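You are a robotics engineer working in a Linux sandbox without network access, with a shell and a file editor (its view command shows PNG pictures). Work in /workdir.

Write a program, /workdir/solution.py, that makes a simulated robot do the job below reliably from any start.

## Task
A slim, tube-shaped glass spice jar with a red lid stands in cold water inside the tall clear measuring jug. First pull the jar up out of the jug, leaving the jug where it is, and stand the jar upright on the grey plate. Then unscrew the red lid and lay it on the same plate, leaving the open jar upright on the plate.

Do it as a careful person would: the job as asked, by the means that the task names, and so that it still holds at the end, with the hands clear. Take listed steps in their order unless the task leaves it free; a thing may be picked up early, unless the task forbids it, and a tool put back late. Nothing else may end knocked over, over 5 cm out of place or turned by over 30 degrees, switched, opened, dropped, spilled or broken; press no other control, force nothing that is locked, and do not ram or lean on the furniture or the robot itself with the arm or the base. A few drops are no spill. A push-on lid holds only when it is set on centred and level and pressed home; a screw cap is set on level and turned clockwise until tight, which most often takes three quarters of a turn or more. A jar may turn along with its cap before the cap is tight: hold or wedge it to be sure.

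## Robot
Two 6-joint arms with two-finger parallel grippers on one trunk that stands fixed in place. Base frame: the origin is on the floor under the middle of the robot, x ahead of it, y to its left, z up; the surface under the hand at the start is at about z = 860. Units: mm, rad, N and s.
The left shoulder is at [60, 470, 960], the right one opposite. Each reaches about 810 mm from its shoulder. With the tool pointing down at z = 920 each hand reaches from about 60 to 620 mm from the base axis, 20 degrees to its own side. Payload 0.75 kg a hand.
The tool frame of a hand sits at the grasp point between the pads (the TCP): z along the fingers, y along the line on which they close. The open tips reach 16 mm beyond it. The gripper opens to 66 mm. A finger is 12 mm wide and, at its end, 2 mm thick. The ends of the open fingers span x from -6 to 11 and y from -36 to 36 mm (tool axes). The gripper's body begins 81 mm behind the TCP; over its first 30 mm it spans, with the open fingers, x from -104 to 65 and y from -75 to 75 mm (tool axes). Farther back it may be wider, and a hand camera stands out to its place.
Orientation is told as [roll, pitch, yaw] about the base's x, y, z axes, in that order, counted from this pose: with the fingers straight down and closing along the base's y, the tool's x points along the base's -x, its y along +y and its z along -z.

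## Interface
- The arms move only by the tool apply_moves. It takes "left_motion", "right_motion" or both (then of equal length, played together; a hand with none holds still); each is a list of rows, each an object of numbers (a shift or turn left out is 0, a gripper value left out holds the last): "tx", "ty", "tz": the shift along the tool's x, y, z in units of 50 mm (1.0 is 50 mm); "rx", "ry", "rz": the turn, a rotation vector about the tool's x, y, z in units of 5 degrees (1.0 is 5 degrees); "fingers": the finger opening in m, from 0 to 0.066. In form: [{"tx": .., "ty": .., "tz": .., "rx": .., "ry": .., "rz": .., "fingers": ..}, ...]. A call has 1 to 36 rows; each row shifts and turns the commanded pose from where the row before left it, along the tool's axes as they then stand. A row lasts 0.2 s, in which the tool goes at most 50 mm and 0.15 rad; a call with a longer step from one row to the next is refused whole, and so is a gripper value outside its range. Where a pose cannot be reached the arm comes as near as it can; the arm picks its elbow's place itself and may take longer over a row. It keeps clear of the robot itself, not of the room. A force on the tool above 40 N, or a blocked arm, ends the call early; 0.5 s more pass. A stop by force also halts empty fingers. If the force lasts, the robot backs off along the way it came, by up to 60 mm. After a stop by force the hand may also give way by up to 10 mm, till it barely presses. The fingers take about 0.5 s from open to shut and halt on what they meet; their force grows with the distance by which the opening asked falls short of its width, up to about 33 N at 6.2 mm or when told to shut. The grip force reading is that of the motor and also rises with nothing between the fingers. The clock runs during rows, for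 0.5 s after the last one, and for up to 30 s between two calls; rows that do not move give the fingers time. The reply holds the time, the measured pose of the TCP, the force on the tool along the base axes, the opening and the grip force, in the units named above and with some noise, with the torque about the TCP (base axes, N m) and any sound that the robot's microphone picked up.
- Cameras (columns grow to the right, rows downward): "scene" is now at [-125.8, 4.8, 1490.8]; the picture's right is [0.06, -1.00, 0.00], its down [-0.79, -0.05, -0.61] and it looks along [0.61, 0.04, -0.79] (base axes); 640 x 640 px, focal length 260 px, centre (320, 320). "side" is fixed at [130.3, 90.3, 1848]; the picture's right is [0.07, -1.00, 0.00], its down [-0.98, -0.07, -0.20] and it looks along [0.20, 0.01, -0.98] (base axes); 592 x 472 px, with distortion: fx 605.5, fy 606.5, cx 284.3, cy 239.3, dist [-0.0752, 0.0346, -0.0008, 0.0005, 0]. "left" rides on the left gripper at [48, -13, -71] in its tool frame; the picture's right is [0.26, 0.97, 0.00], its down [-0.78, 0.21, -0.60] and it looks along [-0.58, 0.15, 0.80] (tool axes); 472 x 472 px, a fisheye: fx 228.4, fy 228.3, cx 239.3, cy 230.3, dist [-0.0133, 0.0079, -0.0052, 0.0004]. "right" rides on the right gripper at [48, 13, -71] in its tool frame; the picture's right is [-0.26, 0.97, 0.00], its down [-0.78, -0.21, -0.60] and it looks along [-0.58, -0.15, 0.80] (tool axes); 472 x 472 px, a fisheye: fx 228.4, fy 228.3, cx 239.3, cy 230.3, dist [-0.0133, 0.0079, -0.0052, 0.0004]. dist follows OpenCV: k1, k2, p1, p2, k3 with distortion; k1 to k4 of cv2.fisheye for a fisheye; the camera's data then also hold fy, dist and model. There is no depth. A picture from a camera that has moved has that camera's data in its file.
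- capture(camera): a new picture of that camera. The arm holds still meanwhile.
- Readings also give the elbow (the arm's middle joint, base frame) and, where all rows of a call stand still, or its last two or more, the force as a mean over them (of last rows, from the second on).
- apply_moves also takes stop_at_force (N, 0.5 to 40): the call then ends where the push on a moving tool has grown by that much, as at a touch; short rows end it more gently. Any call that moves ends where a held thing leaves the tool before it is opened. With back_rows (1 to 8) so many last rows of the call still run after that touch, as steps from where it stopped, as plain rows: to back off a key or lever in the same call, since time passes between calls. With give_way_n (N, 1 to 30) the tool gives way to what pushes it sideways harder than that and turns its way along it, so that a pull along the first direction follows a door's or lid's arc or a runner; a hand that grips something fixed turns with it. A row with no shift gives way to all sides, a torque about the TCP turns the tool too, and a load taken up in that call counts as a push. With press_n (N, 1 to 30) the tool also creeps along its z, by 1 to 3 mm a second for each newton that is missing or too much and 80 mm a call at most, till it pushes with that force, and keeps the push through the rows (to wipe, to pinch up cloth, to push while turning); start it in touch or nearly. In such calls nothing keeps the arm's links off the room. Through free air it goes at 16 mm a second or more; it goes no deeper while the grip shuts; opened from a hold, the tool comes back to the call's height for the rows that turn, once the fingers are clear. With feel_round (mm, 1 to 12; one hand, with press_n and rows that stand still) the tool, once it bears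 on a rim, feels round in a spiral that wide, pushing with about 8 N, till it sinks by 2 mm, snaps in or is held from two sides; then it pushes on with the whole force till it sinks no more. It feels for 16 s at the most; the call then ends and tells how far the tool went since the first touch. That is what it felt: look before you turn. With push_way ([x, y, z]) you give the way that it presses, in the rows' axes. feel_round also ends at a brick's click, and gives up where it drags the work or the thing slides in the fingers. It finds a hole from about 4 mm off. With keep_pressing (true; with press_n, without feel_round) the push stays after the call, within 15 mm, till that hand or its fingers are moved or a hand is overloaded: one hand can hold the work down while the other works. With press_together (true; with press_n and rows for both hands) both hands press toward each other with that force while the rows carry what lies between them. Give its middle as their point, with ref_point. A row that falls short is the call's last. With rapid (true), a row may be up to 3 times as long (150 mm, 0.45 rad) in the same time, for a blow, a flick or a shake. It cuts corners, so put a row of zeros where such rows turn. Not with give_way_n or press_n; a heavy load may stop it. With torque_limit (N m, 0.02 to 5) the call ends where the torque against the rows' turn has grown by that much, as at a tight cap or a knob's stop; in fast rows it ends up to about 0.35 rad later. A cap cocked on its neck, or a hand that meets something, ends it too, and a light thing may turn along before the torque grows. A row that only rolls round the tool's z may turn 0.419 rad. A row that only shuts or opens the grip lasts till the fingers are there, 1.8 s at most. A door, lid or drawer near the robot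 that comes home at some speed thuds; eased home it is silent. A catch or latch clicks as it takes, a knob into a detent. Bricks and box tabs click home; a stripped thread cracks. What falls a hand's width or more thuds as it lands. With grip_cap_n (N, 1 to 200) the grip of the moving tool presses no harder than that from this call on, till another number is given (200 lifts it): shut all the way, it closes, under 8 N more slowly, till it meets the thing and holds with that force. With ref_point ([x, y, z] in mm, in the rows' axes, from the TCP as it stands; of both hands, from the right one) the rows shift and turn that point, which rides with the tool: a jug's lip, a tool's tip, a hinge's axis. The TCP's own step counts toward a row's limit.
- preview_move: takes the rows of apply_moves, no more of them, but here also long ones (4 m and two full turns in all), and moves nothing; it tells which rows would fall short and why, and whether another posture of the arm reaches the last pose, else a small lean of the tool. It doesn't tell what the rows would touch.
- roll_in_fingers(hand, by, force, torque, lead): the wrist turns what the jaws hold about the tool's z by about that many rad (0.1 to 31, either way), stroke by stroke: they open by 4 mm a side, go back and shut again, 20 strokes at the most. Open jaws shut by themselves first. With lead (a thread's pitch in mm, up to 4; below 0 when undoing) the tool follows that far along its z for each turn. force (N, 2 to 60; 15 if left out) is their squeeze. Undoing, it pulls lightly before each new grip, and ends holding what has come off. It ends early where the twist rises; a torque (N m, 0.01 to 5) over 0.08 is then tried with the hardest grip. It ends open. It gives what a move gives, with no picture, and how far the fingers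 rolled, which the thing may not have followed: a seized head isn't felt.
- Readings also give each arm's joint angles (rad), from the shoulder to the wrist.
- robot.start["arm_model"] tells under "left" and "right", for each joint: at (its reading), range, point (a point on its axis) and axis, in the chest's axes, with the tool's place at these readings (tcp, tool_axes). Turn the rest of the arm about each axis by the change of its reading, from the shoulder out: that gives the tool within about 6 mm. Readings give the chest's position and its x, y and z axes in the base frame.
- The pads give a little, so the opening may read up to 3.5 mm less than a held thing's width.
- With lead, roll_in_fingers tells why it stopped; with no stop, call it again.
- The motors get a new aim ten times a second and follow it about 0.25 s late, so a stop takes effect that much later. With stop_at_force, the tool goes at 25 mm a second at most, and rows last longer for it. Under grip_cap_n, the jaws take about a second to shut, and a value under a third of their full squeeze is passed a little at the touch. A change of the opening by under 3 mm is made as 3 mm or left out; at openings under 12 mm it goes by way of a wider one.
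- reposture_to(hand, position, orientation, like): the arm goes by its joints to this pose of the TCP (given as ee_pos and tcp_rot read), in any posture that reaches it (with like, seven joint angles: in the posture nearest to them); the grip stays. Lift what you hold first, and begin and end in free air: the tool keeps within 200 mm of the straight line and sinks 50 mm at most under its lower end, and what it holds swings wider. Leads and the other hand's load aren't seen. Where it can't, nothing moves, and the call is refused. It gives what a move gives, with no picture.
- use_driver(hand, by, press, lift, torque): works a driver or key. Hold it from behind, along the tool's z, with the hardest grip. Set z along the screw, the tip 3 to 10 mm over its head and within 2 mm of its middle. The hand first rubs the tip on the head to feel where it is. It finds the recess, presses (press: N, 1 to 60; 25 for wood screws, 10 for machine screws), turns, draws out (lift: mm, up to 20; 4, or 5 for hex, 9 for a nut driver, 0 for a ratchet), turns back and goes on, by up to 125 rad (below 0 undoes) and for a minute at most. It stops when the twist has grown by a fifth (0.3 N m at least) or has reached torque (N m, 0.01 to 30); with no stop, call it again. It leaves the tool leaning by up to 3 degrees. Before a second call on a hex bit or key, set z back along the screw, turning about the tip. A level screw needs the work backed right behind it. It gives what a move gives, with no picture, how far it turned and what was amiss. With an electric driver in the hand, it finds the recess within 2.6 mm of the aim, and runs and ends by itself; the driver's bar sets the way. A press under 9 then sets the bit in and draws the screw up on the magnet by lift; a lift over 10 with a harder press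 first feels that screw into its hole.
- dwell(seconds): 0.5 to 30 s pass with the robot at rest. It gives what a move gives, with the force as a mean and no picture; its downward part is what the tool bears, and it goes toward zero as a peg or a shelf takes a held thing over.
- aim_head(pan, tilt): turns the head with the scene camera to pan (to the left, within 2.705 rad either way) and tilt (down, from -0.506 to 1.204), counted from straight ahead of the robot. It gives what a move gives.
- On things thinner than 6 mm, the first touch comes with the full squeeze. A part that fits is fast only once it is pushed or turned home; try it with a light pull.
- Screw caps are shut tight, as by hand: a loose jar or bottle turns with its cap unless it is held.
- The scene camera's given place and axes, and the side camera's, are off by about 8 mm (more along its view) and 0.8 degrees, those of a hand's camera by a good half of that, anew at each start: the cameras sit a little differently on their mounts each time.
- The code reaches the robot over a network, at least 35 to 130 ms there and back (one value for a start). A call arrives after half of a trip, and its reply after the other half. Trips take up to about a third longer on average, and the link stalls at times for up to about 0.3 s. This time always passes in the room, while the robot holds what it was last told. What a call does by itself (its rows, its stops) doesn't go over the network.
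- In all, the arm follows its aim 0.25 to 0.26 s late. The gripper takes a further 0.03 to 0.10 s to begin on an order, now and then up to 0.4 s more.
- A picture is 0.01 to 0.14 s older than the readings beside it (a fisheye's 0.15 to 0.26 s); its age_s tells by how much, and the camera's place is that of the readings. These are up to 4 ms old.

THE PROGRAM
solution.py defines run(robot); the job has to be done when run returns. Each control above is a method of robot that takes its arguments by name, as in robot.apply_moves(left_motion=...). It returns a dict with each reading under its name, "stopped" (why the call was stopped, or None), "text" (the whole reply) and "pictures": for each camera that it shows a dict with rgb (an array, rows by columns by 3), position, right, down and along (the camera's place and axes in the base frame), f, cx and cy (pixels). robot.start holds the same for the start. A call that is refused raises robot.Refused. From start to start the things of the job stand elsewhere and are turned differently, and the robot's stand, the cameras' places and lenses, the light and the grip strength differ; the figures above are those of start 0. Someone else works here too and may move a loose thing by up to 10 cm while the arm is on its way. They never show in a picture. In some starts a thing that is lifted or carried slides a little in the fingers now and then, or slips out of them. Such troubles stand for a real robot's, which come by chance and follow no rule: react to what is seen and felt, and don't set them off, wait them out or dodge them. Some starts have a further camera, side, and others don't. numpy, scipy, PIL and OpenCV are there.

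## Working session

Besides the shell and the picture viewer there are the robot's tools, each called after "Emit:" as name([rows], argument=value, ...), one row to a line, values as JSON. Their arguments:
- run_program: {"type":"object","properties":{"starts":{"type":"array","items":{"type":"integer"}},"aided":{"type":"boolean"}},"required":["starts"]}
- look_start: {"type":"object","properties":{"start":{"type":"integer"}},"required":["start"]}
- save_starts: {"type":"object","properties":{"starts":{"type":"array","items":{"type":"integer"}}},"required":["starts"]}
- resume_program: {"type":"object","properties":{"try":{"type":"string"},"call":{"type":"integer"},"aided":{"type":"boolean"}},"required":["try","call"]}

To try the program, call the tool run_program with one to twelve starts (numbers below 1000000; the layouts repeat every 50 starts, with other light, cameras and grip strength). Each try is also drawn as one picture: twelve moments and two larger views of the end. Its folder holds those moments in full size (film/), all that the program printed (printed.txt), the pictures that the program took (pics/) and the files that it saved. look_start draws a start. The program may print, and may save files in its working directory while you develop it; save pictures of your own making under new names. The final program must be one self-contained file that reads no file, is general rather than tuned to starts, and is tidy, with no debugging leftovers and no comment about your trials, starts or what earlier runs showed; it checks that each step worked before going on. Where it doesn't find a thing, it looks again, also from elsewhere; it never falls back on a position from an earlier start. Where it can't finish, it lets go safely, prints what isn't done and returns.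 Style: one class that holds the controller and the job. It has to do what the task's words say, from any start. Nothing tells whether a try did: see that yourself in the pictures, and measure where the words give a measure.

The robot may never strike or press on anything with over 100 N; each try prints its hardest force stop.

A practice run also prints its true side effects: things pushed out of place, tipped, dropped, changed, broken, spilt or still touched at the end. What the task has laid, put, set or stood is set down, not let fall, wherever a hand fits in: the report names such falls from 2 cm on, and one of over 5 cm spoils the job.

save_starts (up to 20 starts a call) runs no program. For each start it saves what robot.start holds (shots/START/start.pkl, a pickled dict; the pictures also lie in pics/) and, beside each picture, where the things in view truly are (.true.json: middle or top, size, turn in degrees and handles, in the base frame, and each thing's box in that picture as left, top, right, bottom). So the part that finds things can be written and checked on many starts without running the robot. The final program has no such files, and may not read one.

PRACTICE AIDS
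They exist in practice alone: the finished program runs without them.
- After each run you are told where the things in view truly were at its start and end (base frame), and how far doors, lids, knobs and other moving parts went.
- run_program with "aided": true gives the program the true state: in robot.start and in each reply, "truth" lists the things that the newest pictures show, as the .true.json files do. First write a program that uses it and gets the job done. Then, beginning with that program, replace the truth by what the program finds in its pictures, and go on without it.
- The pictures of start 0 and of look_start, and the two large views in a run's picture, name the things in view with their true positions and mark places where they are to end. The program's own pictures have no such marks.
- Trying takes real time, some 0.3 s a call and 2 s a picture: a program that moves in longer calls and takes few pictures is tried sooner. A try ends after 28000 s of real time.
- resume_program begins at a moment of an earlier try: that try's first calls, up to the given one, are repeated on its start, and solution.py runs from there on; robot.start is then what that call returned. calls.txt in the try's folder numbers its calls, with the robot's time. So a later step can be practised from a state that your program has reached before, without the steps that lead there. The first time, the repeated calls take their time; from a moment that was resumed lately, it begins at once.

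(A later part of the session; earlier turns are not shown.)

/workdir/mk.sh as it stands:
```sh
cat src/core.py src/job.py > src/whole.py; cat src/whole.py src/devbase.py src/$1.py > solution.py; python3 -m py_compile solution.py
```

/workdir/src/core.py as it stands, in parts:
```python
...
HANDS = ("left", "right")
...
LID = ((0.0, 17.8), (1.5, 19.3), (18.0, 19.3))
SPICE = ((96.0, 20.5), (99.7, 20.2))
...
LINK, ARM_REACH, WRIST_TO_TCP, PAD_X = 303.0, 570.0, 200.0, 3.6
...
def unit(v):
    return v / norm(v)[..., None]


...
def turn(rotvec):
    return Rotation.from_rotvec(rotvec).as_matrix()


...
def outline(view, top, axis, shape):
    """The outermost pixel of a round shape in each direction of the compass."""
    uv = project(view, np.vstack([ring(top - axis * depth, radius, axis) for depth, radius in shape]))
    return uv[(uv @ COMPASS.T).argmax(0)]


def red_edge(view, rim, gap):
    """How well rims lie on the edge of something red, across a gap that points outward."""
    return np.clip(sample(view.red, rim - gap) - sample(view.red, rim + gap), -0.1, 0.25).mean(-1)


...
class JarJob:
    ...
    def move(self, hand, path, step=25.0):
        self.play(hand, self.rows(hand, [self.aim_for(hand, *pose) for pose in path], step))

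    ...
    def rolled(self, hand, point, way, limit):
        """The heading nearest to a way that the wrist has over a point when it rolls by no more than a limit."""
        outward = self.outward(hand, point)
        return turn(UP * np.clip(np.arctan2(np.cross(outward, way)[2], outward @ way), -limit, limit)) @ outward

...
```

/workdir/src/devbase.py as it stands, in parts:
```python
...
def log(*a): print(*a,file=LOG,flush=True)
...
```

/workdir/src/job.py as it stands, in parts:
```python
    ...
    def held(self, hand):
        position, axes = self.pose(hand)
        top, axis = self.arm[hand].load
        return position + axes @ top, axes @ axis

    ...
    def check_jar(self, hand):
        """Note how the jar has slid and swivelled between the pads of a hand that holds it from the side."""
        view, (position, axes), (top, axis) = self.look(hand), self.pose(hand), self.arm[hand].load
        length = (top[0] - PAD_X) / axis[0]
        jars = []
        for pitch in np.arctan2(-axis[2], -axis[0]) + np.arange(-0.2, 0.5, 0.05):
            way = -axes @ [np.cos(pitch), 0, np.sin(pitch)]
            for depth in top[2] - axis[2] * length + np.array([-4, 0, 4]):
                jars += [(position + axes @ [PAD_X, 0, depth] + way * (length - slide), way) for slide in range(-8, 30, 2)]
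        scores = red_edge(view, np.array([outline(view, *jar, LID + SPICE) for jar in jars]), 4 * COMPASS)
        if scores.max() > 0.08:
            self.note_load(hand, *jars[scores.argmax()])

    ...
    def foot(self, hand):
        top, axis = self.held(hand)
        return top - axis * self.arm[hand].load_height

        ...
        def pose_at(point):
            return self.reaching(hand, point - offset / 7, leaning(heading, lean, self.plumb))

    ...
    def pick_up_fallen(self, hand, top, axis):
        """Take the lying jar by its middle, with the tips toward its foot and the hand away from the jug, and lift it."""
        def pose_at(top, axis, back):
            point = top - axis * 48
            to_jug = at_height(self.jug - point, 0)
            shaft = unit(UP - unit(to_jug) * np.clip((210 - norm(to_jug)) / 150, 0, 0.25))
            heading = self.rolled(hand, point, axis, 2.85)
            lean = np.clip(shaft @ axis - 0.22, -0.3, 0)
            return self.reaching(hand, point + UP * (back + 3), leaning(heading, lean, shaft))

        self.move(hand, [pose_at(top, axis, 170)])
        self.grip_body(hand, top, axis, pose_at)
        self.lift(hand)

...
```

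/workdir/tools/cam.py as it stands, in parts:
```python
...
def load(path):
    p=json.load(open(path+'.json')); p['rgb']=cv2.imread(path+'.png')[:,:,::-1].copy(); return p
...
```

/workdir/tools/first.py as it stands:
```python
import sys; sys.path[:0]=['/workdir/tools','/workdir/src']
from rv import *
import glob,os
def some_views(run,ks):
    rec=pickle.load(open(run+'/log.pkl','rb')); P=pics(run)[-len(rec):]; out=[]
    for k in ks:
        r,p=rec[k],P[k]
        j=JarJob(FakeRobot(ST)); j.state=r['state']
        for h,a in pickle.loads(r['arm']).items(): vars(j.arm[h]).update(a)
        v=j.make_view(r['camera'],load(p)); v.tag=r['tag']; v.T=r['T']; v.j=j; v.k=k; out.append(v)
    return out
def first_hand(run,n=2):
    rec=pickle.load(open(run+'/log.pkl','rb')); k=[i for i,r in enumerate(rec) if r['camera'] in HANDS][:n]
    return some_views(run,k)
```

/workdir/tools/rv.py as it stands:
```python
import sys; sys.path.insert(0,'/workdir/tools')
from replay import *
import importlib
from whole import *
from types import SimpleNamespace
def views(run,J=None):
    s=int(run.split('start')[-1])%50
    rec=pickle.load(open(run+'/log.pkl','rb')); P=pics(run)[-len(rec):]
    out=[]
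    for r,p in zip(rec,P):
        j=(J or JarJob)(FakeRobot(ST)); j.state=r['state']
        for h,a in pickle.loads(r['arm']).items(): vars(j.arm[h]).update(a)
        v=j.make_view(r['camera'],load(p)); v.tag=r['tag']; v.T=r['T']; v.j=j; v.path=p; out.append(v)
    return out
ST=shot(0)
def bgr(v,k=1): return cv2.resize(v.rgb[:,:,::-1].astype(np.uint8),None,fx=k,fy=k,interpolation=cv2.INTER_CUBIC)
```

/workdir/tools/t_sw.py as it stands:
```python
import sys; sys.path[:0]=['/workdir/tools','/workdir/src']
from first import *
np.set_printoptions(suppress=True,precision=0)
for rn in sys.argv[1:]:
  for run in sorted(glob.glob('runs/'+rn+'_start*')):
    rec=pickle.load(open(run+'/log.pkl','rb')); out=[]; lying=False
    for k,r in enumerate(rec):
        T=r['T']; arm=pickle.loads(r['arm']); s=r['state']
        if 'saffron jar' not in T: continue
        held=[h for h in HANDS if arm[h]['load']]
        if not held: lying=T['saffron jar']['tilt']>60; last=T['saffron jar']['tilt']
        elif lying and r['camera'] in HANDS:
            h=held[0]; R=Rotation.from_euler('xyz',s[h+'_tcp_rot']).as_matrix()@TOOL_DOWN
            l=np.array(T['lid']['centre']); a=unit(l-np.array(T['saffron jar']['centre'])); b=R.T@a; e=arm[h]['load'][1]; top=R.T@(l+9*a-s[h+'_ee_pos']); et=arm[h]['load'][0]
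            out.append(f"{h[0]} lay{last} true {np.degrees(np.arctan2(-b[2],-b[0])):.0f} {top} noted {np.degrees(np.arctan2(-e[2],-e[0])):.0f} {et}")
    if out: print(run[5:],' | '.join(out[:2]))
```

```bash
cd /workdir && for s in 2300 2315; do echo "=== $s"; awk '/MARK fallen/{f=1} f' runs/036_start$s/log.txt | grep -v "^     red" | cut -c1-240 | sed -n 1,48p | grep -v "look.*scene"; done; grep -B14 "UNFIN" runs/036_start2317/log.txt | cut -c1-200
```

```text
=== 2300
== MARK fallen call 87 t 133.1
   rise right 136.6 [ 361.5   35.5 1046.5] z [ 12.7  21.  -51.8] F [2.2, 4.0, -3.9] T [0.19, -0.22, -0.05] op 65.6 0.0 lid [326  72 899] t83 y-141 | jar [356  39 894] t83 y-141
== MARK stand_jar_again call 93 t 142.8
     plate scene [381.2  -1.6 864.7] [0.82, 0.0, 0.0, 0.0] true [383.0, -7.0, 870.0]
   settle l [ 325.1  101.7 1077. ] [-1.1  0.7  3.3] lead [-0.6 -0.1 -3.9]
  look #23 left lid [326  72 899] t83 y-141 | jar [356  39 894] t83 y-141
   settle l [355.5  44.4 973.4] [ 1.9 -0.8 -0. ] lead [-2.5  0.7 -3.9]
  look #24 left lid [326  72 899] t83 y-141 | jar [356  39 894] t83 y-141
   settle l [354.1  42.1 945. ] [ 0.2  1.3 -1. ] lead [-2.8 -0.5 -2.9]
  look #25 left lid [326  72 899] t83 y-141 | jar [356  39 894] t83 y-141
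   ease l [352.6  41.  900.4] [ 0.4 -0.1  0.1] lead [-2.8 -0.5 -2.9]
   grip left 161.7 [352.7  41.  899.5] z [ 15.1   3.6 -55.2] F [2.6, -3.2, 6.6] T [0.24, 0.21, 0.08] op 42.8 33.1 lid [327  72 899] t82 y-137 | jar [359  42 893] t82 y-137
   settle l [ 352.7   41.1 1038.9] [-0.2 -0.6 -2.3] lead [-2.6  0.  -0.6]
  look #26 left lid [ 186   70 1048] t4 y4 | jar [ 189   71 1004] t4 y4
   settle l [265.    1.5 973.9] [ 0.8  0.5 -3. ] lead [-0.8 -0.5  3. ]
  look #27 left lid [ 276   -9 1001] t24 y10 | jar [271   9 961] t24 y10
     plate scene [382.7  -2.2 863.5] [0.3, 0.46, 0.01, 0.0] true [383.0, -7.0, 870.0]
   settle l [377.4   9.8 966.6] [ 0.2  0.5 -1.2] lead [-1.1 -1.   4.1]
     plate scene [383.   -2.3 863.1] [0.58, 0.0, 0.0, 0.0] true [383.0, -7.0, 870.0]
   before left 197.3 [375.    5.6 925.8] z [ 23.2 -34.6 -39.3] F [0.1, -0.2, 2.5] T [-0.38, -0.23, 0.03] op 42.2 30.3 lid [392  -7 954] t33 y20 | jar [379  13 916] t33 y20
   let go left 198.5 [374.6   6.7 924.5] z [ 23.  -34.4 -39.6] F [1.1, -1.6, 3.1] T [-0.27, -0.15, 0.03] op 66.0 0.0 lid [407 -64 888] t90 y26 | jar [387 -24 888] t90 y26
   down left 9/8.1/6 6/5.4/6 3/2.6/6 0/-1.2/4 -3/-1.5/6 -6/-2.1/8 -9/-2.6/8
   MOVED measuring jug [396.0, 200.0, 932.0] [382.0, 240.0, 934.0] -33.0
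   MOVED measuring jug [382.0, 240.0, 934.0] [381.0, 239.0, 932.0] -33.0
   settle r [ 328.9  -80.1 1077. ] [ 2.1 -0.1  4.5] lead [ 0.8 -0.3  1.8]
  look #30 right lid [407 -64 888] t90 y26 | jar [387 -24 888] t90 y26
     plate right [401.6 -10.9 866.4] [0.7, 0.18, 0.15, 0.13] true [383.0, -7.0, 870.0]
UNFINISHED stand_jar Unfinished("the lid is not seen over the plate's floor") inspect < jar_on_plate < stand_jar < f
   rise right 213.9 [ 331.3  -80.4 1080.4] z [  0.4   0.  -57.3] F [-1.9, -1.4, 2.7] T [-0.1, -0.01, 0.03] op 65.6 0.1 lid [407 -64 888] t90 y26 | jar [387 -24 888] t90 y26
== MARK stand_jar_again call 142 t 219.5
     plate scene [383.5  -2.4 862.6] [0.67, 0.0, 0.0, 0.0] true [383.0, -7.0, 870.0]
   settle r [ 379.1 -120.1 1092.2] [ 0.3  0.8 -1.9] lead [ 0.5 -1.1  3.7]
  look #33 right lid [407 -64 888] t90 y26 | jar [387 -24 888] t90 y26
   settle r [408.6 -36.1 976.8] [-0.7 -0.1  0.9] lead [ 1.2 -1.   2.8]
  look #34 right lid [407 -64 888] t90 y26 | jar [387 -24 888] t90 y26
   settle r [392.9 -25.8 935.3] [ 0.6 -1.4 -1.2] lead [0.5 0.4 4. ]
  look #35 right lid [407 -64 888] t90 y26 | jar [387 -24 888] t90 y26
   ease r [390.2 -26.8 889.5] [ 1.7 -1.5  1.1] [-0.3 -0.7 -1.8] lead [-1.2  1.9  2.9]
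   grip right 237.8 [389.8 -27.3 887.2] z [ -4.5  11.1 -56. ] F [10.7, 9.4, 10.2] T [-0.44, 0.39, 0.12] op 41.1 32.8 lid [408 -64 887] t90 y26 | jar [388 -24 887] t90 y26
   settle r [ 389.9  -27.1 1028.9] [-1.8  1.  -3.8] lead [0.6 0.9 6.6]
  look #36 right lid [ 197  -71 1044] t4 y175 | jar [ 200  -72 1000] t4 y175
   settle r [264.2   1.  969.5] [-2.3 -2.9 -7.8] [-1.1 -0.1 -1. ] lead [3.5 3.  8.7]
=== 2315
== MARK fallen call 92 t 149.9
   rise right 153.7 [ 404.2 -271.6 1060.6] z [ -0.5  -0.3 -57.3] F [-8.0, -6.2, -3.8] T [0.17, -0.15, 0.04] op 66.1 0.0 lid [ 344 -287  909] t76 y156 | jar [ 379 -262  898] t76 y156
== MARK stand_jar_again call 98 t 158.7
     plate scene [ 467.9 -247.6  862.2] [0.82, 0.36, 0.0, 0.17] true [461.0, -244.0, 870.0]
   settle r [ 343.3 -316.7 1077. ] [ 1.8  0.5 -0.5] lead [ 1.1 -0.5  1.3]
  look #23 right lid [ 344 -287  909] t76 y156 | jar [ 379 -262  898] t76 y156
   settle r [ 361.4 -255.5  978.1] [0.3 0.2 1.4] lead [ 0.8 -0.8 -0.2]
  look #24 right lid [ 344 -287  909] t76 y156 | jar [ 379 -262  898] t76 y156
   KEY right hand out of reach, approached as far as the arm can row 3 (row 3: joint 6 at its end (1 is at the shoulder); short by 3.0 mm and 0.105 rad)
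UNFINISHED stand_jar Unfinished('right hand out of reach, approached as far as the arm can') play < play < settle < settle < grip_body < pick_up_fallen < fetch_jar < stand_jar < f
   rise right 175.7 [ 363.  -258.   969.9] z [  7.3   3.1 -56.7] F [-8.7, -6.3, -2.9] T [0.17, -0.2, -0.06] op 66.1 0.1 lid [ 344 -287  909] t76 y156 | jar [ 379 -262  898] t76 y156
== MARK stand_jar_again call 112 t 185.8
     plate scene [ 467.9 -247.7  862.2] [0.82, 0.36, 0.0, 0.16] true [461.0, -244.0, 870.0]
   settle r [ 340.5 -315.9 1092. ] [1.5 0.5 4.2] lead [-1.5 -0.5 -4.2]
  look #27 right lid [ 344 -287  909] t76 y156 | jar [ 379 -262  898] t76 y156
   settle r [ 360.3 -254.2  977.4] [1.1 1.  0.6] lead [-2.7 -1.5 -4.8]
  look #28 right lid [ 344 -287  909] t76 y156 | jar [ 379 -262  898] t76 y156
   KEY right hand out of reach, approached as far as the arm can row 3 (row 3: joint 6 at its end (1 is at the shoulder); short by 4.0 mm and 0.105 rad)
UNFINISHED stand_jar Unfinished('right hand out of reach, approached as far as the arm can') play < play < settle < settle < grip_body < pick_up_fallen < fetch_jar < stand_jar < f
   rise right 202.9 [ 362.8 -257.   970.5] z [  6.8   3.  -56.8] F [-8.4, -5.5, -3.1] T [0.12, -0.21, -0.01] op 66.1 0.1 lid [ 344 -287  909] t76 y156 | jar [ 379 -262  898] t76 y156
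== MARK stand_jar_again call 126 t 212.8
     plate scene [ 467.7 -247.5  862.4] [0.81, 0.3, 0.0, 0.23] true [461.0, -244.0, 870.0]
   settle r [ 344.2 -317.4 1107. ] [1.6 1.1 4.6] lead [-1.6 -1.1 -4.6]
  look #31 right lid [ 344 -287  909] t76 y156 | jar [ 379 -262  898] t76 y156
   settle r [ 360.  -253.6  977.8] [0.3 0.9 0.5] lead [-1.9 -1.9 -5.1]
  look #32 right lid [ 344 -287  909] t76 y156 | jar [ 379 -262  898] t76 y156
   KEY right hand out of reach, approached as far as the arm can row 3 (row 3: joint 6 at its end (1 is at the shoulder); short by 4.0 mm and 0.105 rad)
UNFINISHED stand_jar Unfinished('right hand out of reach, approached as far as the arm can') play < play < settle < settle < grip_body < pick_up_fallen < fetch_jar < stand_jar < f
   rise right 230.0 [ 362.5 -257.1  968.7] z [  7.1   3.1 -56.8] F [-7.8, -5.0, -1.8] T [0.09, -0.18, -0.01] op 66.1 0.1 lid [ 344 -287  909] t76 y156 | jar [ 379 -262  898] t76 y156
== MARK stand_jar_again call 140 t 240.0
     plate scene [ 467.8 -247.6  862.2] [0.84, 0.34, 0.0, 0.2] true [461.0, -244.0, 870.0]
   settle r [ 344.8 -317.5 1122. ] [1.5 0.3 4.6] lead [-1.5 -0.3 -4.6]
  look #35 right lid [ 344 -287  909] t76 y156 | jar [ 379 -262  898] t76 y156
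   settle r [ 358.7 -253.1  977.6] [0.1 2.3 0.4] lead [-1.6 -2.6 -5. ]
  look #36 right lid [ 344 -287  909] t76 y156 | jar [ 379 -262  898] t76 y156
   KEY right hand out of reach, approached as far as the arm can row 3 (row 3: joint 6 at its end (1 is at the shoulder); short by 4.0 mm and 0.105 rad)
UNFINISHED stand_jar Unfinished('right hand out of reach, approached as far as the arm can') play < play < settle < settle < grip_body < pick_up_fallen < fetch_jar < stand_jar < f
   rise right 256.9 [ 361.9 -256.3  969.5] z [  7.1   3.3 -56.8] F [-7.0, -3.6, -0.5] T [-0.18, 0.07, -0.03] op 66.1 0.1 lid [ 344 -287  909] t76 y156 | jar [ 379 -262  898] t76 y156
== MARK end call 155 t 267.0
  look #25 left lid [ 187   73 1050] t5 y-62 | jar [ 184   76 1005] t5 y-62
   settle l [329.4 -25.9 978.2] [-0.3  3.4 -9.4] [ 0.3  0.7 -0.8] lead [ 0.1 -4.  10.2]
  look #26 left lid [ 338  -16 1014] t5 y-49 | jar [334 -15 970] t5 y-49
  look #27 scene lid [ 338  -16 1014] t5 y-49 | jar [334 -15 970] t5 y-49
     plate scene [471.4 -26.3 869.3] [0.54, 0.49, 0.0, 0.01] true [456.0, -14.0, 870.0]
   settle l [453.8 -31.4 965.8] [-0.4 -0.5 -1.1] lead [ 0.4 -3.5 11.2]
  look #28 scene lid [ 460  -22 1001] t5 y-40 | jar [456 -21 957] t5 y-40
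     plate scene [450.5 -21.8 866.9] [0.32, 0.19, 0.0, 0.0] true [456.0, -14.0, 870.0]
   settle l [432.7 -27.  963.4] [-1.1  0.2 -1.2] lead [ 1.5 -3.7 12.5]
  look #29 scene lid [434 -13 996] t4 y-37 | jar [431 -13 952] t4 y-37
     plate scene [466.7 -25.8 870.5] [0.47, 0.36, 0.19, 0.01] true [456.0, -14.0, 870.0]
   settle l [449.  -30.9 967. ] [ 1.1 -0.2  0.6] lead [ 0.4 -3.5 11.9]
  look #30 scene lid [ 453  -17 1002] t4 y-37 | jar [450 -17 958] t4 y-37
     plate scene [450.2 -22.7 867. ] [0.36, 0.14, 0.08, 0.11] true [456.0, -14.0, 870.0]
UNFINISHED stand_jar Unfinished('the plate does not keep still') place_from_side < stand_jar < f
```

```bash
cd /workdir && python3 tools/t_sw.py 036 | cut -c1-200; cat > tools/t_cj.py <<'E'
import sys; sys.path[:0]=['/workdir/tools','/workdir/src']
from first import *
ims=[]
for a in sys.argv[1:]:
    run,k=a.split(':'); v=some_views('runs/'+run,[int(k)])[0]; j=v.j; h=v.camera
    im=bgr(v,1.3)
    def draw(c):
        for p in outline(v,*j.held(h),LID+SPICE): cv2.circle(im,tuple((p*1.3).astype(int).tolist()),2,c,-1)
    draw((0,255,0)); j.look=lambda c:v; j.check_jar(h); draw((255,255,0)); ims.append(im); print(j.arm[h].load)
cv2.imwrite('out/m.png',np.hstack(ims))
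E
python3 tools/t_cj.py 036_start2300:26 036_start2300:27 036_start2317:25
```

```text
036_start2201 l lay82 true 11 [-40.  -7.  -8.] noted 12 [-44.  -8. -13.] | l lay82 true 11 [-40.  -8.  -8.] noted 12 [-45.   0. -13.]
036_start2300 l lay83 true 13 [-42.   7. -11.] noted 12 [-43.  -9.  -8.] | l lay83 true 14 [-41.   4. -10.] noted 38 [-28.  -0. -27.]
036_start2317 l lay80 true 9 [-44.  10. -14.] noted 12 [-42.  -3. -11.] | l lay80 true 10 [-43.  12. -14.] noted 9 [-42.   0. -13.]
036_start2321 r lay84 true 13 [-41. -14.  -7.] noted 13 [-42.   1.  -8.] | r lay84 true 12 [-39. -12.  -5.] noted 13 [-42.   0.  -8.]
036_start2325 r lay78 true 20 [-45.  14. -12.] noted 13 [-43.  -1.  -8.] | r lay78 true 19 [-45.  14. -14.] noted 18 [-40.   0. -12.]
036_start2326 l lay83 true 17 [-46.   6. -11.] noted 13 [-42. -10.  -7.] | l lay83 true 18 [-46.   5. -12.] noted 27 [-35.   0. -17.]
036_start2339 r lay82 true 17 [-59.  12. -21.] noted 14 [-44.  -1. -15.] | r lay82 true 17 [-57.   1. -26.] noted 11 [-50.   0. -14.]
(array([-28.3,  -0. , -26.9]), array([-0.8,  0. , -0.6]))
(array([-22.7,   0. , -31.1]), array([-0.7,  0. , -0.7]))
(array([-42.4,   0. , -12.8]), array([-1. , -0. , -0.2]))
```

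View /workdir/out/m.png

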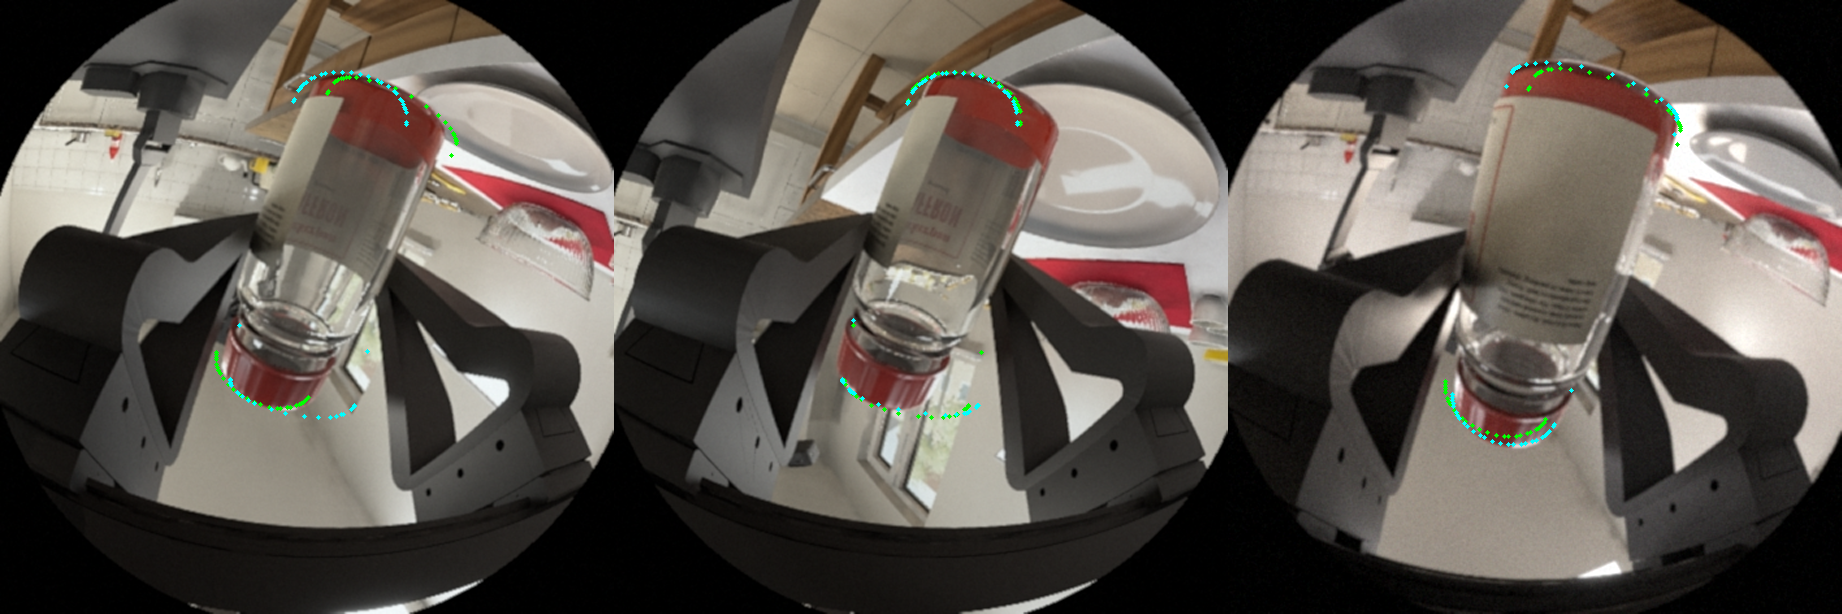

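```bash
cd /workdir && cat > tools/t_cj2.py <<'E'
import sys,time; sys.path[:0]=['/workdir/tools','/workdir/src']
from first import *
np.set_printoptions(suppress=True,precision=0)
E=[];t0=time.time()
for rn in sys.argv[1:]:
  for run in sorted(glob.glob('runs/'+rn+'_start*')):
    if '2117' in run: continue
    rec=pickle.load(open(run+'/log.pkl','rb')); ks=[]; prev=None
    for k,r in enumerate(rec):
        h=r['camera']; arm=pickle.loads(r['arm'])
        side=h in HANDS and arm[h]['load'] is not None and arm[h]['load'][1][2]>-0.7
        if side and prev!=h: ks.append(k)
        if h in HANDS: prev=h if side else None
    for v in some_views(run,ks):
        j=v.j; h=v.camera; j.look=lambda c:v
        l=np.array(v.T['lid']['centre']); a=unit(l-np.array(v.T['saffron jar']['centre']))
        e0=np.degrees(np.arccos(min(1,j.held(h)[1]@a))); j.check_jar(h); e=np.degrees(np.arccos(min(1,j.held(h)[1]@a))); dz=j.foot(h)[2]-(l-a*94)[2]
        E.append(e)
        if e>8 or abs(dz)>12: print(run[5:],v.k,'before %.0f after %.0f dz %.0f'%(e0,e,dz))
print(len(E),np.mean(E),time.time()-t0)
E
python3 tools/t_cj2.py 030 032 033 034 035 036
python3 - <<'E'
j=open('/workdir/src/job.py').read()
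a=j.index("        jars = []\n"); b=j.index("        scores = red_edge(view, np.array([outline")
j=j[:a]+'''        grips = [position + axes @ [PAD_X, 0, top[2] - axis[2] * length + depth] for depth in (-4, 0, 4)]
        ways = [axes @ turn([0, -pitch, 0]) @ unit(axis * [1, skew, 1])
                for pitch in np.arange(-0.2, 0.5, 0.05) for skew in (0, 0.5, 1)]
        jars = [(grip + way * (length - slide), way) for grip in grips for way in ways for slide in range(-8, 30, 2)]
'''+j[b:]
def rep(s,a,b,n=1):
    assert s.count(a)==n,(a,s.count(a)); return s.replace(a,b)
j=rep(j,"            heading = self.rolled(hand, point, axis, 2.85)\n","")
j=rep(j,"        self.move(hand, [pose_at(top, axis, 170)])\n","        heading = self.rolled(hand, top - axis * 48, axis, 2.85)\n        self.move(hand, [pose_at(top, axis, 170)])\n")
open('/workdir/src/job.py','w').write(j)
E
sh mk.sh exp14; python3 tools/t_cj2.py 030 032 033 034 035 036
```

```text
032_start39 11 before 3 after 0 dz -12
032_start39 33 before 4 after 4 dz -14
033_start809 33 before 6 after 9 dz -3
034_start2122 25 before 46 after 26 dz -23
035_start2128 21 before 14 after 12 dz -2
035_start2201 25 before 3 after 23 dz -4
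036_start2300 26 before 7 after 25 dz -0
036_start2326 28 before 14 after 10 dz -7
036_start2339 11 before 4 after 1 dz -14
95 4.656099115937167 28.60748791694641
032_start39 11 before 3 after 0 dz -12
032_start39 33 before 4 after 4 dz -14
034_start2122 25 before 46 after 24 dz -22
035_start2128 21 before 14 after 12 dz -2
036_start2326 28 before 14 after 8 dz -8
036_start2339 25 before 4 after 2 dz -13
95 3.947576693737586 81.83563542366028
```

```bash
cd /workdir && sh mk.sh full
```

```text
(no output)
```

Emit:
run_program(starts=[3000,3101,3202,3303,3404,3505,3606,3707,3808,3909,4010,4111], aided=true)

```text
start 3000: the program ran to its end; ended at 294 s after 178 calls; force stops 0; side effects: none; picture: runs/037_start3000/film.png
truly, at the start (base frame, mm): saffron jar middle [381.0, 200.0, 914.0], turned -90.0 degrees; side plate middle [384.0, -5.0, 870.0], turned 97.0 degrees; lid middle [381.0, 200.0, 958.0], turned -90.0 degrees; measuring jug middle [396.0, 200.0, 932.0], turned 0.0 degrees; pestle middle [571.0, 500.0, 879.0], turned -82.0 degrees; dish of chopped pistachios middle [650.0, 300.0, 875.0], turned -90.0 degrees; utensil drawer middle [513.0, 160.0, 742.0], slid to 0.0 (shut 0.0, open 340.0)
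truly, at the end (base frame, mm): saffron jar middle [403.0, -23.0, 916.0], turned -176.0 degrees; side plate middle [384.0, -5.0, 870.0], turned 97.0 degrees; measuring jug middle [396.0, 200.0, 932.0], turned 0.0 degrees; pestle middle [571.0, 500.0, 879.0], turned -82.0 degrees; lid middle [365.0, 25.0, 875.0], turned -54.0 degrees
truly, parts that move: utensil drawer slides from 0 (shut) to 340 (open) mm: 0 at the start, 0 to 0 on the way, 0 at the end
Done: the open jar and its lid are on the plate.

start 3101: the program ran to its end; ended at 275 s after 169 calls; force stops 0; side effects: none; picture: runs/037_start3101/film.png
truly, at the start (base frame, mm): saffron jar middle [440.0, 190.0, 914.0], turned -90.0 degrees; side plate middle [394.0, -65.0, 870.0], turned 68.0 degrees; lid middle [440.0, 190.0, 958.0], turned -90.0 degrees; measuring jug middle [455.0, 190.0, 932.0], turned 0.0 degrees; utensil drawer middle [513.0, 110.0, 742.0], slid to 0.0 (shut 0.0, open 340.0)
truly, at the end (base frame, mm): saffron jar middle [413.0, -40.0, 916.0], turned -168.0 degrees; side plate middle [394.0, -65.0, 870.0], turned 68.0 degrees; measuring jug middle [455.0, 190.0, 932.0], turned 0.0 degrees; lid middle [377.0, -91.0, 875.0], turned 26.0 degrees
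truly, parts that move: utensil drawer slides from 0 (shut) to 340 (open) mm: 0 at the start, 0 to 0 on the way, 0 at the end
Done: the open jar and its lid are on the plate.

start 3202: the program ran to its end; ended at 296 s after 182 calls; force stops 0; side effects: none; picture: runs/037_start3202/film.png
truly, at the start (base frame, mm): saffron jar middle [490.0, 214.0, 914.0], turned -90.0 degrees; side plate middle [459.0, 11.0, 870.0], turned 11.0 degrees; lid middle [490.0, 214.0, 958.0], turned -90.0 degrees; measuring jug middle [505.0, 214.0, 932.0], turned 0.0 degrees; dish of chopped pistachios middle [700.0, 250.0, 875.0], turned -90.0 degrees; utensil drawer middle [563.0, 110.0, 742.0], slid to 0.0 (shut 0.0, open 340.0); pestle middle [680.0, 514.0, 879.0], turned -82.0 degrees
truly, at the end (base frame, mm): saffron jar middle [482.0, -9.0, 916.0], turned 175.0 degrees; side plate middle [459.0, 11.0, 870.0], turned 11.0 degrees; measuring jug middle [505.0, 214.0, 932.0], turned 0.0 degrees; lid middle [440.0, 32.0, 875.0], turned -66.0 degrees
truly, parts that move: utensil drawer slides from 0 (shut) to 340 (open) mm: 0 at the start, 0 to 0 on the way, 0 at the end
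Done: the open jar and its lid are on the plate.

start 3303: the program ran to its end; ended at 300 s after 183 calls; force stops 0; side effects: none; picture: runs/037_start3303/film.png
truly, at the start (base frame, mm): saffron jar middle [440.0, 66.0, 914.0], turned -90.0 degrees; side plate middle [437.0, -189.0, 870.0], turned 113.0 degrees; lid middle [440.0, 66.0, 958.0], turned -90.0 degrees; measuring jug middle [455.0, 66.0, 932.0], turned 0.0 degrees; utensil drawer middle [513.0, 60.0, 742.0], slid to 0.0 (shut 0.0, open 340.0)
truly, at the end (base frame, mm): saffron jar middle [459.0, -165.0, 916.0], turned 176.0 degrees; side plate middle [437.0, -189.0, 870.0], turned 113.0 degrees; lid middle [416.0, -208.0, 875.0], turned 12.0 degrees; measuring jug middle [454.0, 66.0, 932.0], turned 0.0 degrees; pestle middle [630.0, 366.0, 879.0], turned -82.0 degrees
truly, parts that move: utensil drawer slides from 0 (shut) to 340 (open) mm: 0 at the start, 0 to 0 on the way, 0 at the end; linen drawer slides from 0 (shut) to 340 (open) mm: 0 at the start, 0 to 0 on the way, 0 at the end
Done: the open jar and its lid are on the plate.

start 3404: the program ran to its end; ended at 298 s after 186 calls; force stops 0; side effects: none; picture: runs/037_start3404/film.png
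truly, at the start (base frame, mm): saffron jar middle [440.0, 104.0, 914.0], turned -90.0 degrees; side plate middle [408.0, -278.0, 870.0], turned -178.0 degrees; lid middle [440.0, 104.0, 958.0], turned -90.0 degrees; measuring jug middle [455.0, 104.0, 932.0], turned 0.0 degrees; utensil drawer middle [513.0, 110.0, 742.0], slid to 0.0 (shut 0.0, open 340.0); dish of chopped pistachios middle [650.0, 250.0, 875.0], turned -90.0 degrees; pestle middle [630.0, 404.0, 879.0], turned -82.0 degrees
truly, at the end (base frame, mm): saffron jar middle [432.0, -271.0, 916.0], turned 161.0 degrees; side plate middle [408.0, -278.0, 870.0], turned -178.0 degrees; lid middle [379.0, -294.0, 875.0], turned -8.0 degrees; measuring jug middle [455.0, 104.0, 932.0], turned 0.0 degrees; pestle middle [630.0, 404.0, 879.0], turned -82.0 degrees
truly, parts that move: utensil drawer slides from 0 (shut) to 340 (open) mm: 0 at the start, 0 to 0 on the way, 0 at the end; linen drawer slides from 0 (shut) to 340 (open) mm: 0 at the start, 0 to 0 on the way, 0 at the end
Done: the open jar and its lid are on the plate.

start 3505: the program ran to its end; ended at 290 s after 173 calls; force stops 0; side effects: none; picture: runs/037_start3505/film.png
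truly, at the start (base frame, mm): saffron jar middle [408.0, 100.0, 914.0], turned -90.0 degrees; side plate middle [427.0, -252.0, 870.0], turned 147.0 degrees; lid middle [408.0, 100.0, 958.0], turned -90.0 degrees; measuring jug middle [423.0, 100.0, 932.0], turned 0.0 degrees; dish of chopped pistachios middle [650.0, 200.0, 875.0], turned -90.0 degrees; utensil drawer middle [513.0, 60.0, 742.0], slid to 0.0 (shut 0.0, open 340.0); pestle middle [598.0, 400.0, 879.0], turned -82.0 degrees
truly, at the end (base frame, mm): saffron jar middle [443.0, -236.0, 916.0], turned 166.0 degrees; side plate middle [427.0, -252.0, 870.0], turned 147.0 degrees; lid middle [399.0, -268.0, 875.0], turned 3.0 degrees; measuring jug middle [423.0, 100.0, 932.0], turned 0.0 degrees; pestle middle [598.0, 400.0, 879.0], turned -82.0 degrees
truly, parts that move: utensil drawer slides from 0 (shut) to 340 (open) mm: 0 at the start, 0 to 0 on the way, 0 at the end; linen drawer slides from 0 (shut) to 340 (open) mm: 0 at the start, 0 to 0 on the way, 0 at the end
Done: the open jar and its lid are on the plate.

start 3606: the program ran to its end; ended at 289 s after 172 calls; force stops 0; side effects: none; picture: runs/037_start3606/film.png
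truly, at the start (base frame, mm): saffron jar middle [490.0, 117.0, 914.0], turned -90.0 degrees; side plate middle [449.0, -134.0, 870.0], turned 14.0 degrees; lid middle [490.0, 117.0, 958.0], turned -90.0 degrees; measuring jug middle [505.0, 117.0, 932.0], turned 0.0 degrees
truly, at the end (base frame, mm): saffron jar middle [472.0, -112.0, 916.0], turned 171.0 degrees; side plate middle [449.0, -134.0, 870.0], turned 14.0 degrees; lid middle [430.0, -155.0, 875.0], turned 1.0 degrees; measuring jug middle [505.0, 117.0, 932.0], turned 0.0 degrees
truly, parts that move: utensil drawer slides from 0 (shut) to 340 (open) mm: 0 at the start, 0 to 0 on the way, 0 at the end
Done: the open jar and its lid are on the plate.

start 3707: the program ran to its end; ended at 273 s after 176 calls; force stops 0; side effects: none; picture: runs/037_start3707/film.png
truly, at the start (base frame, mm): saffron jar middle [440.0, 187.0, 914.0], turned -90.0 degrees; side plate middle [422.0, -123.0, 870.0], turned 96.0 degrees; lid middle [440.0, 187.0, 958.0], turned -90.0 degrees; measuring jug middle [455.0, 187.0, 932.0], turned 0.0 degrees; utensil drawer middle [513.0, 110.0, 742.0], slid to 0.0 (shut 0.0, open 340.0)
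truly, at the end (base frame, mm): saffron jar middle [447.0, -107.0, 916.0], turned 171.0 degrees; side plate middle [422.0, -123.0, 870.0], turned 96.0 degrees; measuring jug middle [455.0, 187.0, 932.0], turned 0.0 degrees; lid middle [400.0, -145.0, 875.0], turned 4.0 degrees
truly, parts that move: utensil drawer slides from 0 (shut) to 340 (open) mm: 0 at the start, 0 to 0 on the way, 0 at the end
Done: the open jar and its lid are on the plate.

start 3808: the program ran to its end; ended at 338 s after 201 calls; force stops 0; side effects: none; picture: runs/037_start3808/film.png
truly, at the start (base frame, mm): saffron jar middle [440.0, 59.0, 914.0], turned -90.0 degrees; side plate middle [387.0, -175.0, 870.0], turned -114.0 degrees; lid middle [440.0, 59.0, 958.0], turned -90.0 degrees; measuring jug middle [455.0, 59.0, 932.0], turned 0.0 degrees; utensil drawer middle [513.0, 60.0, 742.0], slid to 0.0 (shut 0.0, open 340.0); dish of chopped pistachios middle [650.0, 200.0, 875.0], turned -90.0 degrees
truly, at the end (base frame, mm): saffron jar middle [400.0, -166.0, 916.0], turned -32.0 degrees; side plate middle [385.0, -177.0, 870.0], turned -114.0 degrees; lid middle [362.0, -200.0, 875.0], turned 145.0 degrees; measuring jug middle [450.0, 78.0, 932.0], turned 9.0 degrees; pestle middle [630.0, 359.0, 879.0], turned -82.0 degrees
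truly, parts that move: utensil drawer slides from 0 (shut) to 340 (open) mm: 0 at the start, 0 to 0 on the way, 0 at the end
Trouble in stand_jar: stopped in row 10 (left hand): the held thing left the tool; the commanded pose is now the measured one
Done: the open jar and its lid are on the plate.

start 3909: the program ran to its end; ended at 284 s after 179 calls; force stops 0; side effects: none; picture: runs/037_start3909/film.png
truly, at the start (base frame, mm): saffron jar middle [396.0, 150.0, 914.0], turned -90.0 degrees; side plate middle [456.0, -32.0, 870.0], turned 178.0 degrees; lid middle [396.0, 150.0, 958.0], turned -90.0 degrees; measuring jug middle [411.0, 150.0, 932.0], turned 0.0 degrees; dish of chopped pistachios middle [650.0, 250.0, 875.0], turned -90.0 degrees; pestle middle [586.0, 450.0, 879.0], turned -82.0 degrees; utensil drawer middle [513.0, 110.0, 742.0], slid to 0.0 (shut 0.0, open 340.0); pinch bowl middle [713.0, 39.0, 881.0], turned -90.0 degrees
truly, at the end (base frame, mm): saffron jar middle [455.0, -18.0, 916.0], turned -175.0 degrees; side plate middle [447.0, -39.0, 870.0], turned 180.0 degrees; measuring jug middle [411.0, 150.0, 932.0], turned 0.0 degrees; lid middle [424.0, -63.0, 875.0], turned 15.0 degrees; pestle middle [586.0, 450.0, 879.0], turned -82.0 degrees
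truly, parts that move: utensil drawer slides from 0 (shut) to 340 (open) mm: 0 at the start, 0 to 0 on the way, 0 at the end
Done: the open jar and its lid are on the plate.

start 4010: the program ran to its end; ended at 274 s after 174 calls; force stops 0; side effects: none; picture: runs/037_start4010/film.png
truly, at the start (base frame, mm): saffron jar middle [440.0, 191.0, 914.0], turned -90.0 degrees; side plate middle [407.0, -157.0, 870.0], turned 47.0 degrees; lid middle [440.0, 191.0, 958.0], turned -90.0 degrees; measuring jug middle [455.0, 191.0, 932.0], turned 0.0 degrees; dish of chopped pistachios middle [650.0, 250.0, 875.0], turned -90.0 degrees; utensil drawer middle [513.0, 110.0, 742.0], slid to 0.0 (shut 0.0, open 340.0); pestle middle [630.0, 491.0, 879.0], turned -82.0 degrees
truly, at the end (base frame, mm): saffron jar middle [425.0, -141.0, 916.0], turned 172.0 degrees; side plate middle [407.0, -157.0, 870.0], turned 47.0 degrees; measuring jug middle [455.0, 191.0, 932.0], turned 0.0 degrees; lid middle [384.0, -180.0, 875.0], turned -1.0 degrees
truly, parts that move: utensil drawer slides from 0 (shut) to 340 (open) mm: 0 at the start, 0 to 0 on the way, 0 at the end; linen drawer slides from 0 (shut) to 340 (open) mm: 0 at the start, 0 to 0 on the way, 0 at the end
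Done: the open jar and its lid are on the plate.

start 4111: the program ran to its end; ended at 288 s after 173 calls; force stops 0; side effects: none; picture: runs/037_start4111/film.png
truly, at the start (base frame, mm): saffron jar middle [440.0, 62.0, 914.0], turned -90.0 degrees; side plate middle [398.0, -212.0, 870.0], turned 110.0 degrees; lid middle [440.0, 62.0, 958.0], turned -90.0 degrees; measuring jug middle [455.0, 62.0, 932.0], turned 0.0 degrees; utensil drawer middle [513.0, 60.0, 742.0], slid to 0.0 (shut 0.0, open 340.0); dish of chopped pistachios middle [650.0, 200.0, 875.0], turned -90.0 degrees
truly, at the end (base frame, mm): saffron jar middle [422.0, -197.0, 916.0], turned 174.0 degrees; side plate middle [398.0, -212.0, 870.0], turned 110.0 degrees; lid middle [373.0, -230.0, 875.0], turned 5.0 degrees; measuring jug middle [455.0, 62.0, 932.0], turned 0.0 degrees; pestle middle [630.0, 362.0, 879.0], turned -82.0 degrees
truly, parts that move: utensil drawer slides from 0 (shut) to 340 (open) mm: 0 at the start, 0 to 0 on the way, 0 at the end; linen drawer slides from 0 (shut) to 340 (open) mm: 0 at the start, 0 to 0 on the way, 0 at the end
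Done: the open jar and its lid are on the plate.
```

```bash
cd /workdir; sed -n '/STOP/,/MARK unscrew/p' runs/037_start3808/log.txt | cut -c1-210 | head -60; echo; grep -B12 -A3 MOVED runs/037_start3909/log.txt | cut -c1-210 | head -50
```

```text
   STOP 28 stopped in row 10 (left hand): the held thing left the tool; the commanded pose is now the measured one
UNFINISHED stand_jar Unfinished('stopped in row 10 (left hand): the held thing left the tool; the commanded pose is now the measured one') play < play < settle < settle < lift < pull_out < fetch_jar < stand_jar
   rise left 53.8 [ 428.5   60.9 1069.3] z [ 17.1 -10.5 -53.7] F [0.4, 0.0, 1.6] T [0.19, 0.29, 0.01] op 46.1 0.1 lid [414  60 958] t0 y-82 | jar [414  60 914] t0 y-82
== MARK stand_jar_again call 35 t 61.9
  look #7 scene lid [414  60 958] t0 y-82 | jar [414  60 914] t0 y-82
     plate scene [ 375.1 -167.6  866.6] [0.71, 0.0, 0.0, 0.02] true [387.0, -175.0, 870.0]
  look #8 scene lid [414  60 958] t0 y-82 | jar [414  60 914] t0 y-82
     red scene [430.5  70.5 944.8] [56.5  8.2] -> [434.9  70.2 934.5] [56.7  8.2] 0.67
     red scene [402.9  66.  967. ] [0. 0.] -> [413.9  67.3 956.6] [ 3.3 -0. ] 1.00
     red scene [ 688.7 -147.7  969.7] [0. 0.] -> [ 701.8 -149.6  958.4] [31.4  8.4] 0.77
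     red scene [402.9  66.  967. ] [0. 0.] -> [403.3  65.9 966.8] [0. 0.] 1.00
   settle l [ 366.7  109.  1092.2] [0.7 1.2 7.8] lead [-0.7 -1.2 -7.8]
  look #9 left lid [414  60 958] t0 y-82 | jar [414  60 914] t0 y-82
     red left [478.8  21.  858.6] [ 31.1 -48.1] -> [468.8  28.  876.2] [ 31.1 -48.1] 0.42
     red left [420.7  71.  966. ] [0. 0.] -> [431.4  62.4 948.3] [  8.4 -12.3] 0.85
     red left [420.7  71.  966. ] [0. 0.] -> [420.5  72.8 965.6] [-0. -0.] 0.43
   settle l [ 422.9   70.2 1034.3] [-1.2 -0.4 -0.9] lead [ 0.5 -0.9 -6.9]
  look #10 left lid [414  60 958] t0 y-82 | jar [414  60 914] t0 y-82
     red left [419.9  69.3 965.6] [0. 0.] -> [422.9  66.5 955.3] [-1.4 -2.5] 0.90
     red left [419.9  69.3 965.6] [0. 0.] -> [422.9  66.9 955.4] [-0. -0.] 0.88
     water [ 28.5   4.5 -57. ]
   settle l [ 422.4   78.  1022.6] [ 1.4 -1.1  0.4] lead [-0.9  0.2 -7.3]
  look #11 left lid [414  60 958] t0 y-82 | jar [414  60 914] t0 y-82
     red left [422.   66.9 955.8] [-1.5 -6. ] -> [420.9  65.9 956.2] [-1.5 -6. ] 0.92
     red left [418.2  66.5 957.3] [-19.   -4.7] -> [418.3  66.3 957. ] [-19.   -4.7] 0.65
     red left [417.3  66.4 957.7] [-26.2  -4. ] -> [417.4  66.2 955.5] [-26.2  -4. ] 0.55
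   MOVED measuring jug [454.0, 60.0, 932.0] [453.0, 62.0, 934.0] -1.0
   MOVED measuring jug [453.0, 62.0, 934.0] [452.0, 64.0, 935.0] 0.0
   settle l [420.9  71.1 988. ] [0.8 0.1 3.8] [ 0.3 -0.   0. ] lead [ -2.    0.1 -11.1]
  look #12 left lid [412  64 960] t2 y-81 | jar [413  63 915] t2 y-81
     red left [416.2  67.3 958.4] [-1.5 -6. ] -> [417.2  68.3 959.9] [-1.5 -6. ] 0.82
     red left [414.4  68.2 959.3] [-19.   -4.7] -> [414.4  68.4 959.4] [-19.   -4.7] 0.67
     red left [413.3  69.  959.7] [-26.2  -4. ] -> [413.6  68.6 959.4] [-26.2  -4. ] 0.53
   MOVED measuring jug [452.0, 64.0, 935.0] [451.0, 67.0, 936.0] 1.0
   settle l [417.2  72.1 982.9] [ 0.8 -0.8  0.3] lead [ -2.8   0.9 -11.4]
  look #13 left lid [410  67 960] t4 y-79 | jar [412  65 916] t4 y-79
     red left [415.3  69.1 960.8] [-1.5 -6. ] -> [415.4  70.1 960.4] [-1.5 -6. ] 0.80
     red left [413.4  69.9 961.8] [-19.   -4.7] -> [413.1  70.6 960.9] [-19.   -4.7] 0.70
     red left [412.4  70.8 962.3] [-26.2  -4. ] -> [412.1  70.5 959.9] [-26.2  -4. ] 0.59
   MOVED measuring jug [451.0, 68.0, 936.0] [447.0, 73.0, 940.0] 3.0
   MOVED measuring jug [446.0, 73.0, 940.0] [447.0, 72.0, 939.0] 3.0
   ease l [415.6  69.7 965.2] [-2.2  0.8 -1.2] [-2.2  0.5 -5.7] [-0.  -1.2 -6.6] lead [  1.6  -0.3 -11.4]
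   MOVED measuring jug [447.0, 72.0, 939.0] [448.0, 71.0, 938.0] 3.0
   grip left 90.5 [416.1  68.8 958.7] z [ -7.3  -7.2 -56.4] F [-6.8, 6.0, 0.3] T [0.08, 0.13, -0.02] op 38.1 32.2 lid [404  65 961] t6 y-80 | jar [409  64 917] t6 y-81
   MOVED measuring jug [448.0, 71.0, 938.0] [450.0, 78.0, 932.0] 9.0
   settle l [ 408.7   77.9 1126.9] [ 0.7  1.5 -8.3] lead [ 0.9 -1.9 -3.1]
  look #14 left lid [ 421   80 1117] t9 y54 | jar [ 424   74 1072] t8 y54
     red left [ 422.    83.3 1124.4] [-9.  10.4] -> [ 428.3   80.7 1120.9] [-9.  10.4] 0.65
     red left [ 427.7   80.5 1117.8] [-9.  10.4] -> [ 428.3   80.6 1120.8] [-9.  10.4] 0.68
     red left [ 424.1   80.5 1096.6] [-9.  10.4] -> [ 423.1   80.1 1098.1] [-9.  10.4] 0.18
   settle l [ 199.1   70.2 1058.7] [ 2.  -0.5  2. ] lead [-1.2 -1.4 -5.1]
  look #15 left lid [ 191   61 1062] t2 y-2 | jar [ 192   63 1017] t2 y-2
     red left [ 202.    58.9 1062.8] [-0.3  0.5] -> [ 200.7   60.6 1064. ] [-0.3  0.5] 0.57
     red left [ 203.    54.  1056.2] [-0.3  0.5] -> [ 200.7   60.6 1064. ] [-0.3  0.5] 0.63
     red left [ 205.7   51.3 1046.4] [-0.3  0.5] -> [ 203.3   57.6 1059.9] [-0.3  0.5] 0.52
   settle r [ 180.   -17.8 1040.7] [-1.5 -3.7 -6.5] [-0.1  0.2 -0.7] lead [1.6 3.4 7.2]
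  look #16 right lid [ 191   61 1060] t3 y-2 | jar [ 191   63 1016] t3 y-2
     red right [ 198.4   56.6 1058.6] [1.4 1.9] -> [ 199.9   57.5 1058.4] [ 1.6 -0.4] 0.98
   settle r [ 188.2   16.7 1023.9] [-0.1  0.6  0.8] lead [1.7 2.8 6.3]
  look #17 right lid [ 191   61 1059] t3 y-2 | jar [ 191   63 1015] t3 y-2

  look #11 right lid [284 -12 996] t4 y-164 | jar [286 -15 951] t4 y-164
  look #12 scene lid [285 -12 996] t4 y-164 | jar [286 -15 951] t4 y-164
     plate scene [439.1 -32.7 862.9] [0.52, 0.16, 0.18, 0.08] true [456.0, -32.0, 870.0]
   settle r [476.4 -38.2 958.7] [-0.1  0.8 -2.9] lead [ 3.6  3.2 11.3]
  look #13 scene lid [463 -24 991] t3 y180 | jar [465 -26 947] t3 y180
     plate scene [421.8 -31.  865.6] [0.36, 0.03, 0.01, 0.0] true [456.0, -32.0, 870.0]
   settle r [459.  -36.4 961.4] [-0.5  2.1  1.3] lead [ 4.   1.1 10. ]
  look #14 scene lid [444 -21 998] t4 y-179 | jar [447 -23 954] t4 y-179
     plate scene [420.5 -31.4 868. ] [0.33, 0.03, 0.16, 0.02] true [456.0, -32.0, 870.0]
   before right 92.2 [462.2 -36.1 925.8] z [ 37.8  41.  -13.4] F [1.2, 2.6, -0.1] T [0.35, -0.37, 0.0] op 40.0 33.4 lid [447 -23 961] t3 y-179 | jar [450 -24 917] t3 y-179
   let go right 93.4 [461.8 -36.1 924.4] z [ 37.7  40.9 -13.8] F [1.3, 3.2, -0.8] T [0.25, -0.13, -0.07] op 66.0 0.1 lid [452 -26 961] t0 y-179 | jar [452 -26 916] t0 y-179
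   down right 9/14.1/6 6/9.6/5 3/7.1/4 0/4.9/5 -3/2.5/6 -6/2.5/7 -9/2.4/8
   MOVED side plate [456.0, -32.0, 870.0] [447.0, -40.0, 870.0] 180.0
   settle r [ 361.2 -104.4 1077. ] [-0.9  1.2 -1.8] lead [ 0.9 -1.2  1.8]
  look #15 right lid [443 -33 961] t0 y-177 | jar [443 -33 916] t0 y-177
     plate right [430.9 -37.1 867.1] [0.51, 0.16, 0.0, 0.0] true [447.0, -40.0, 870.0]
```

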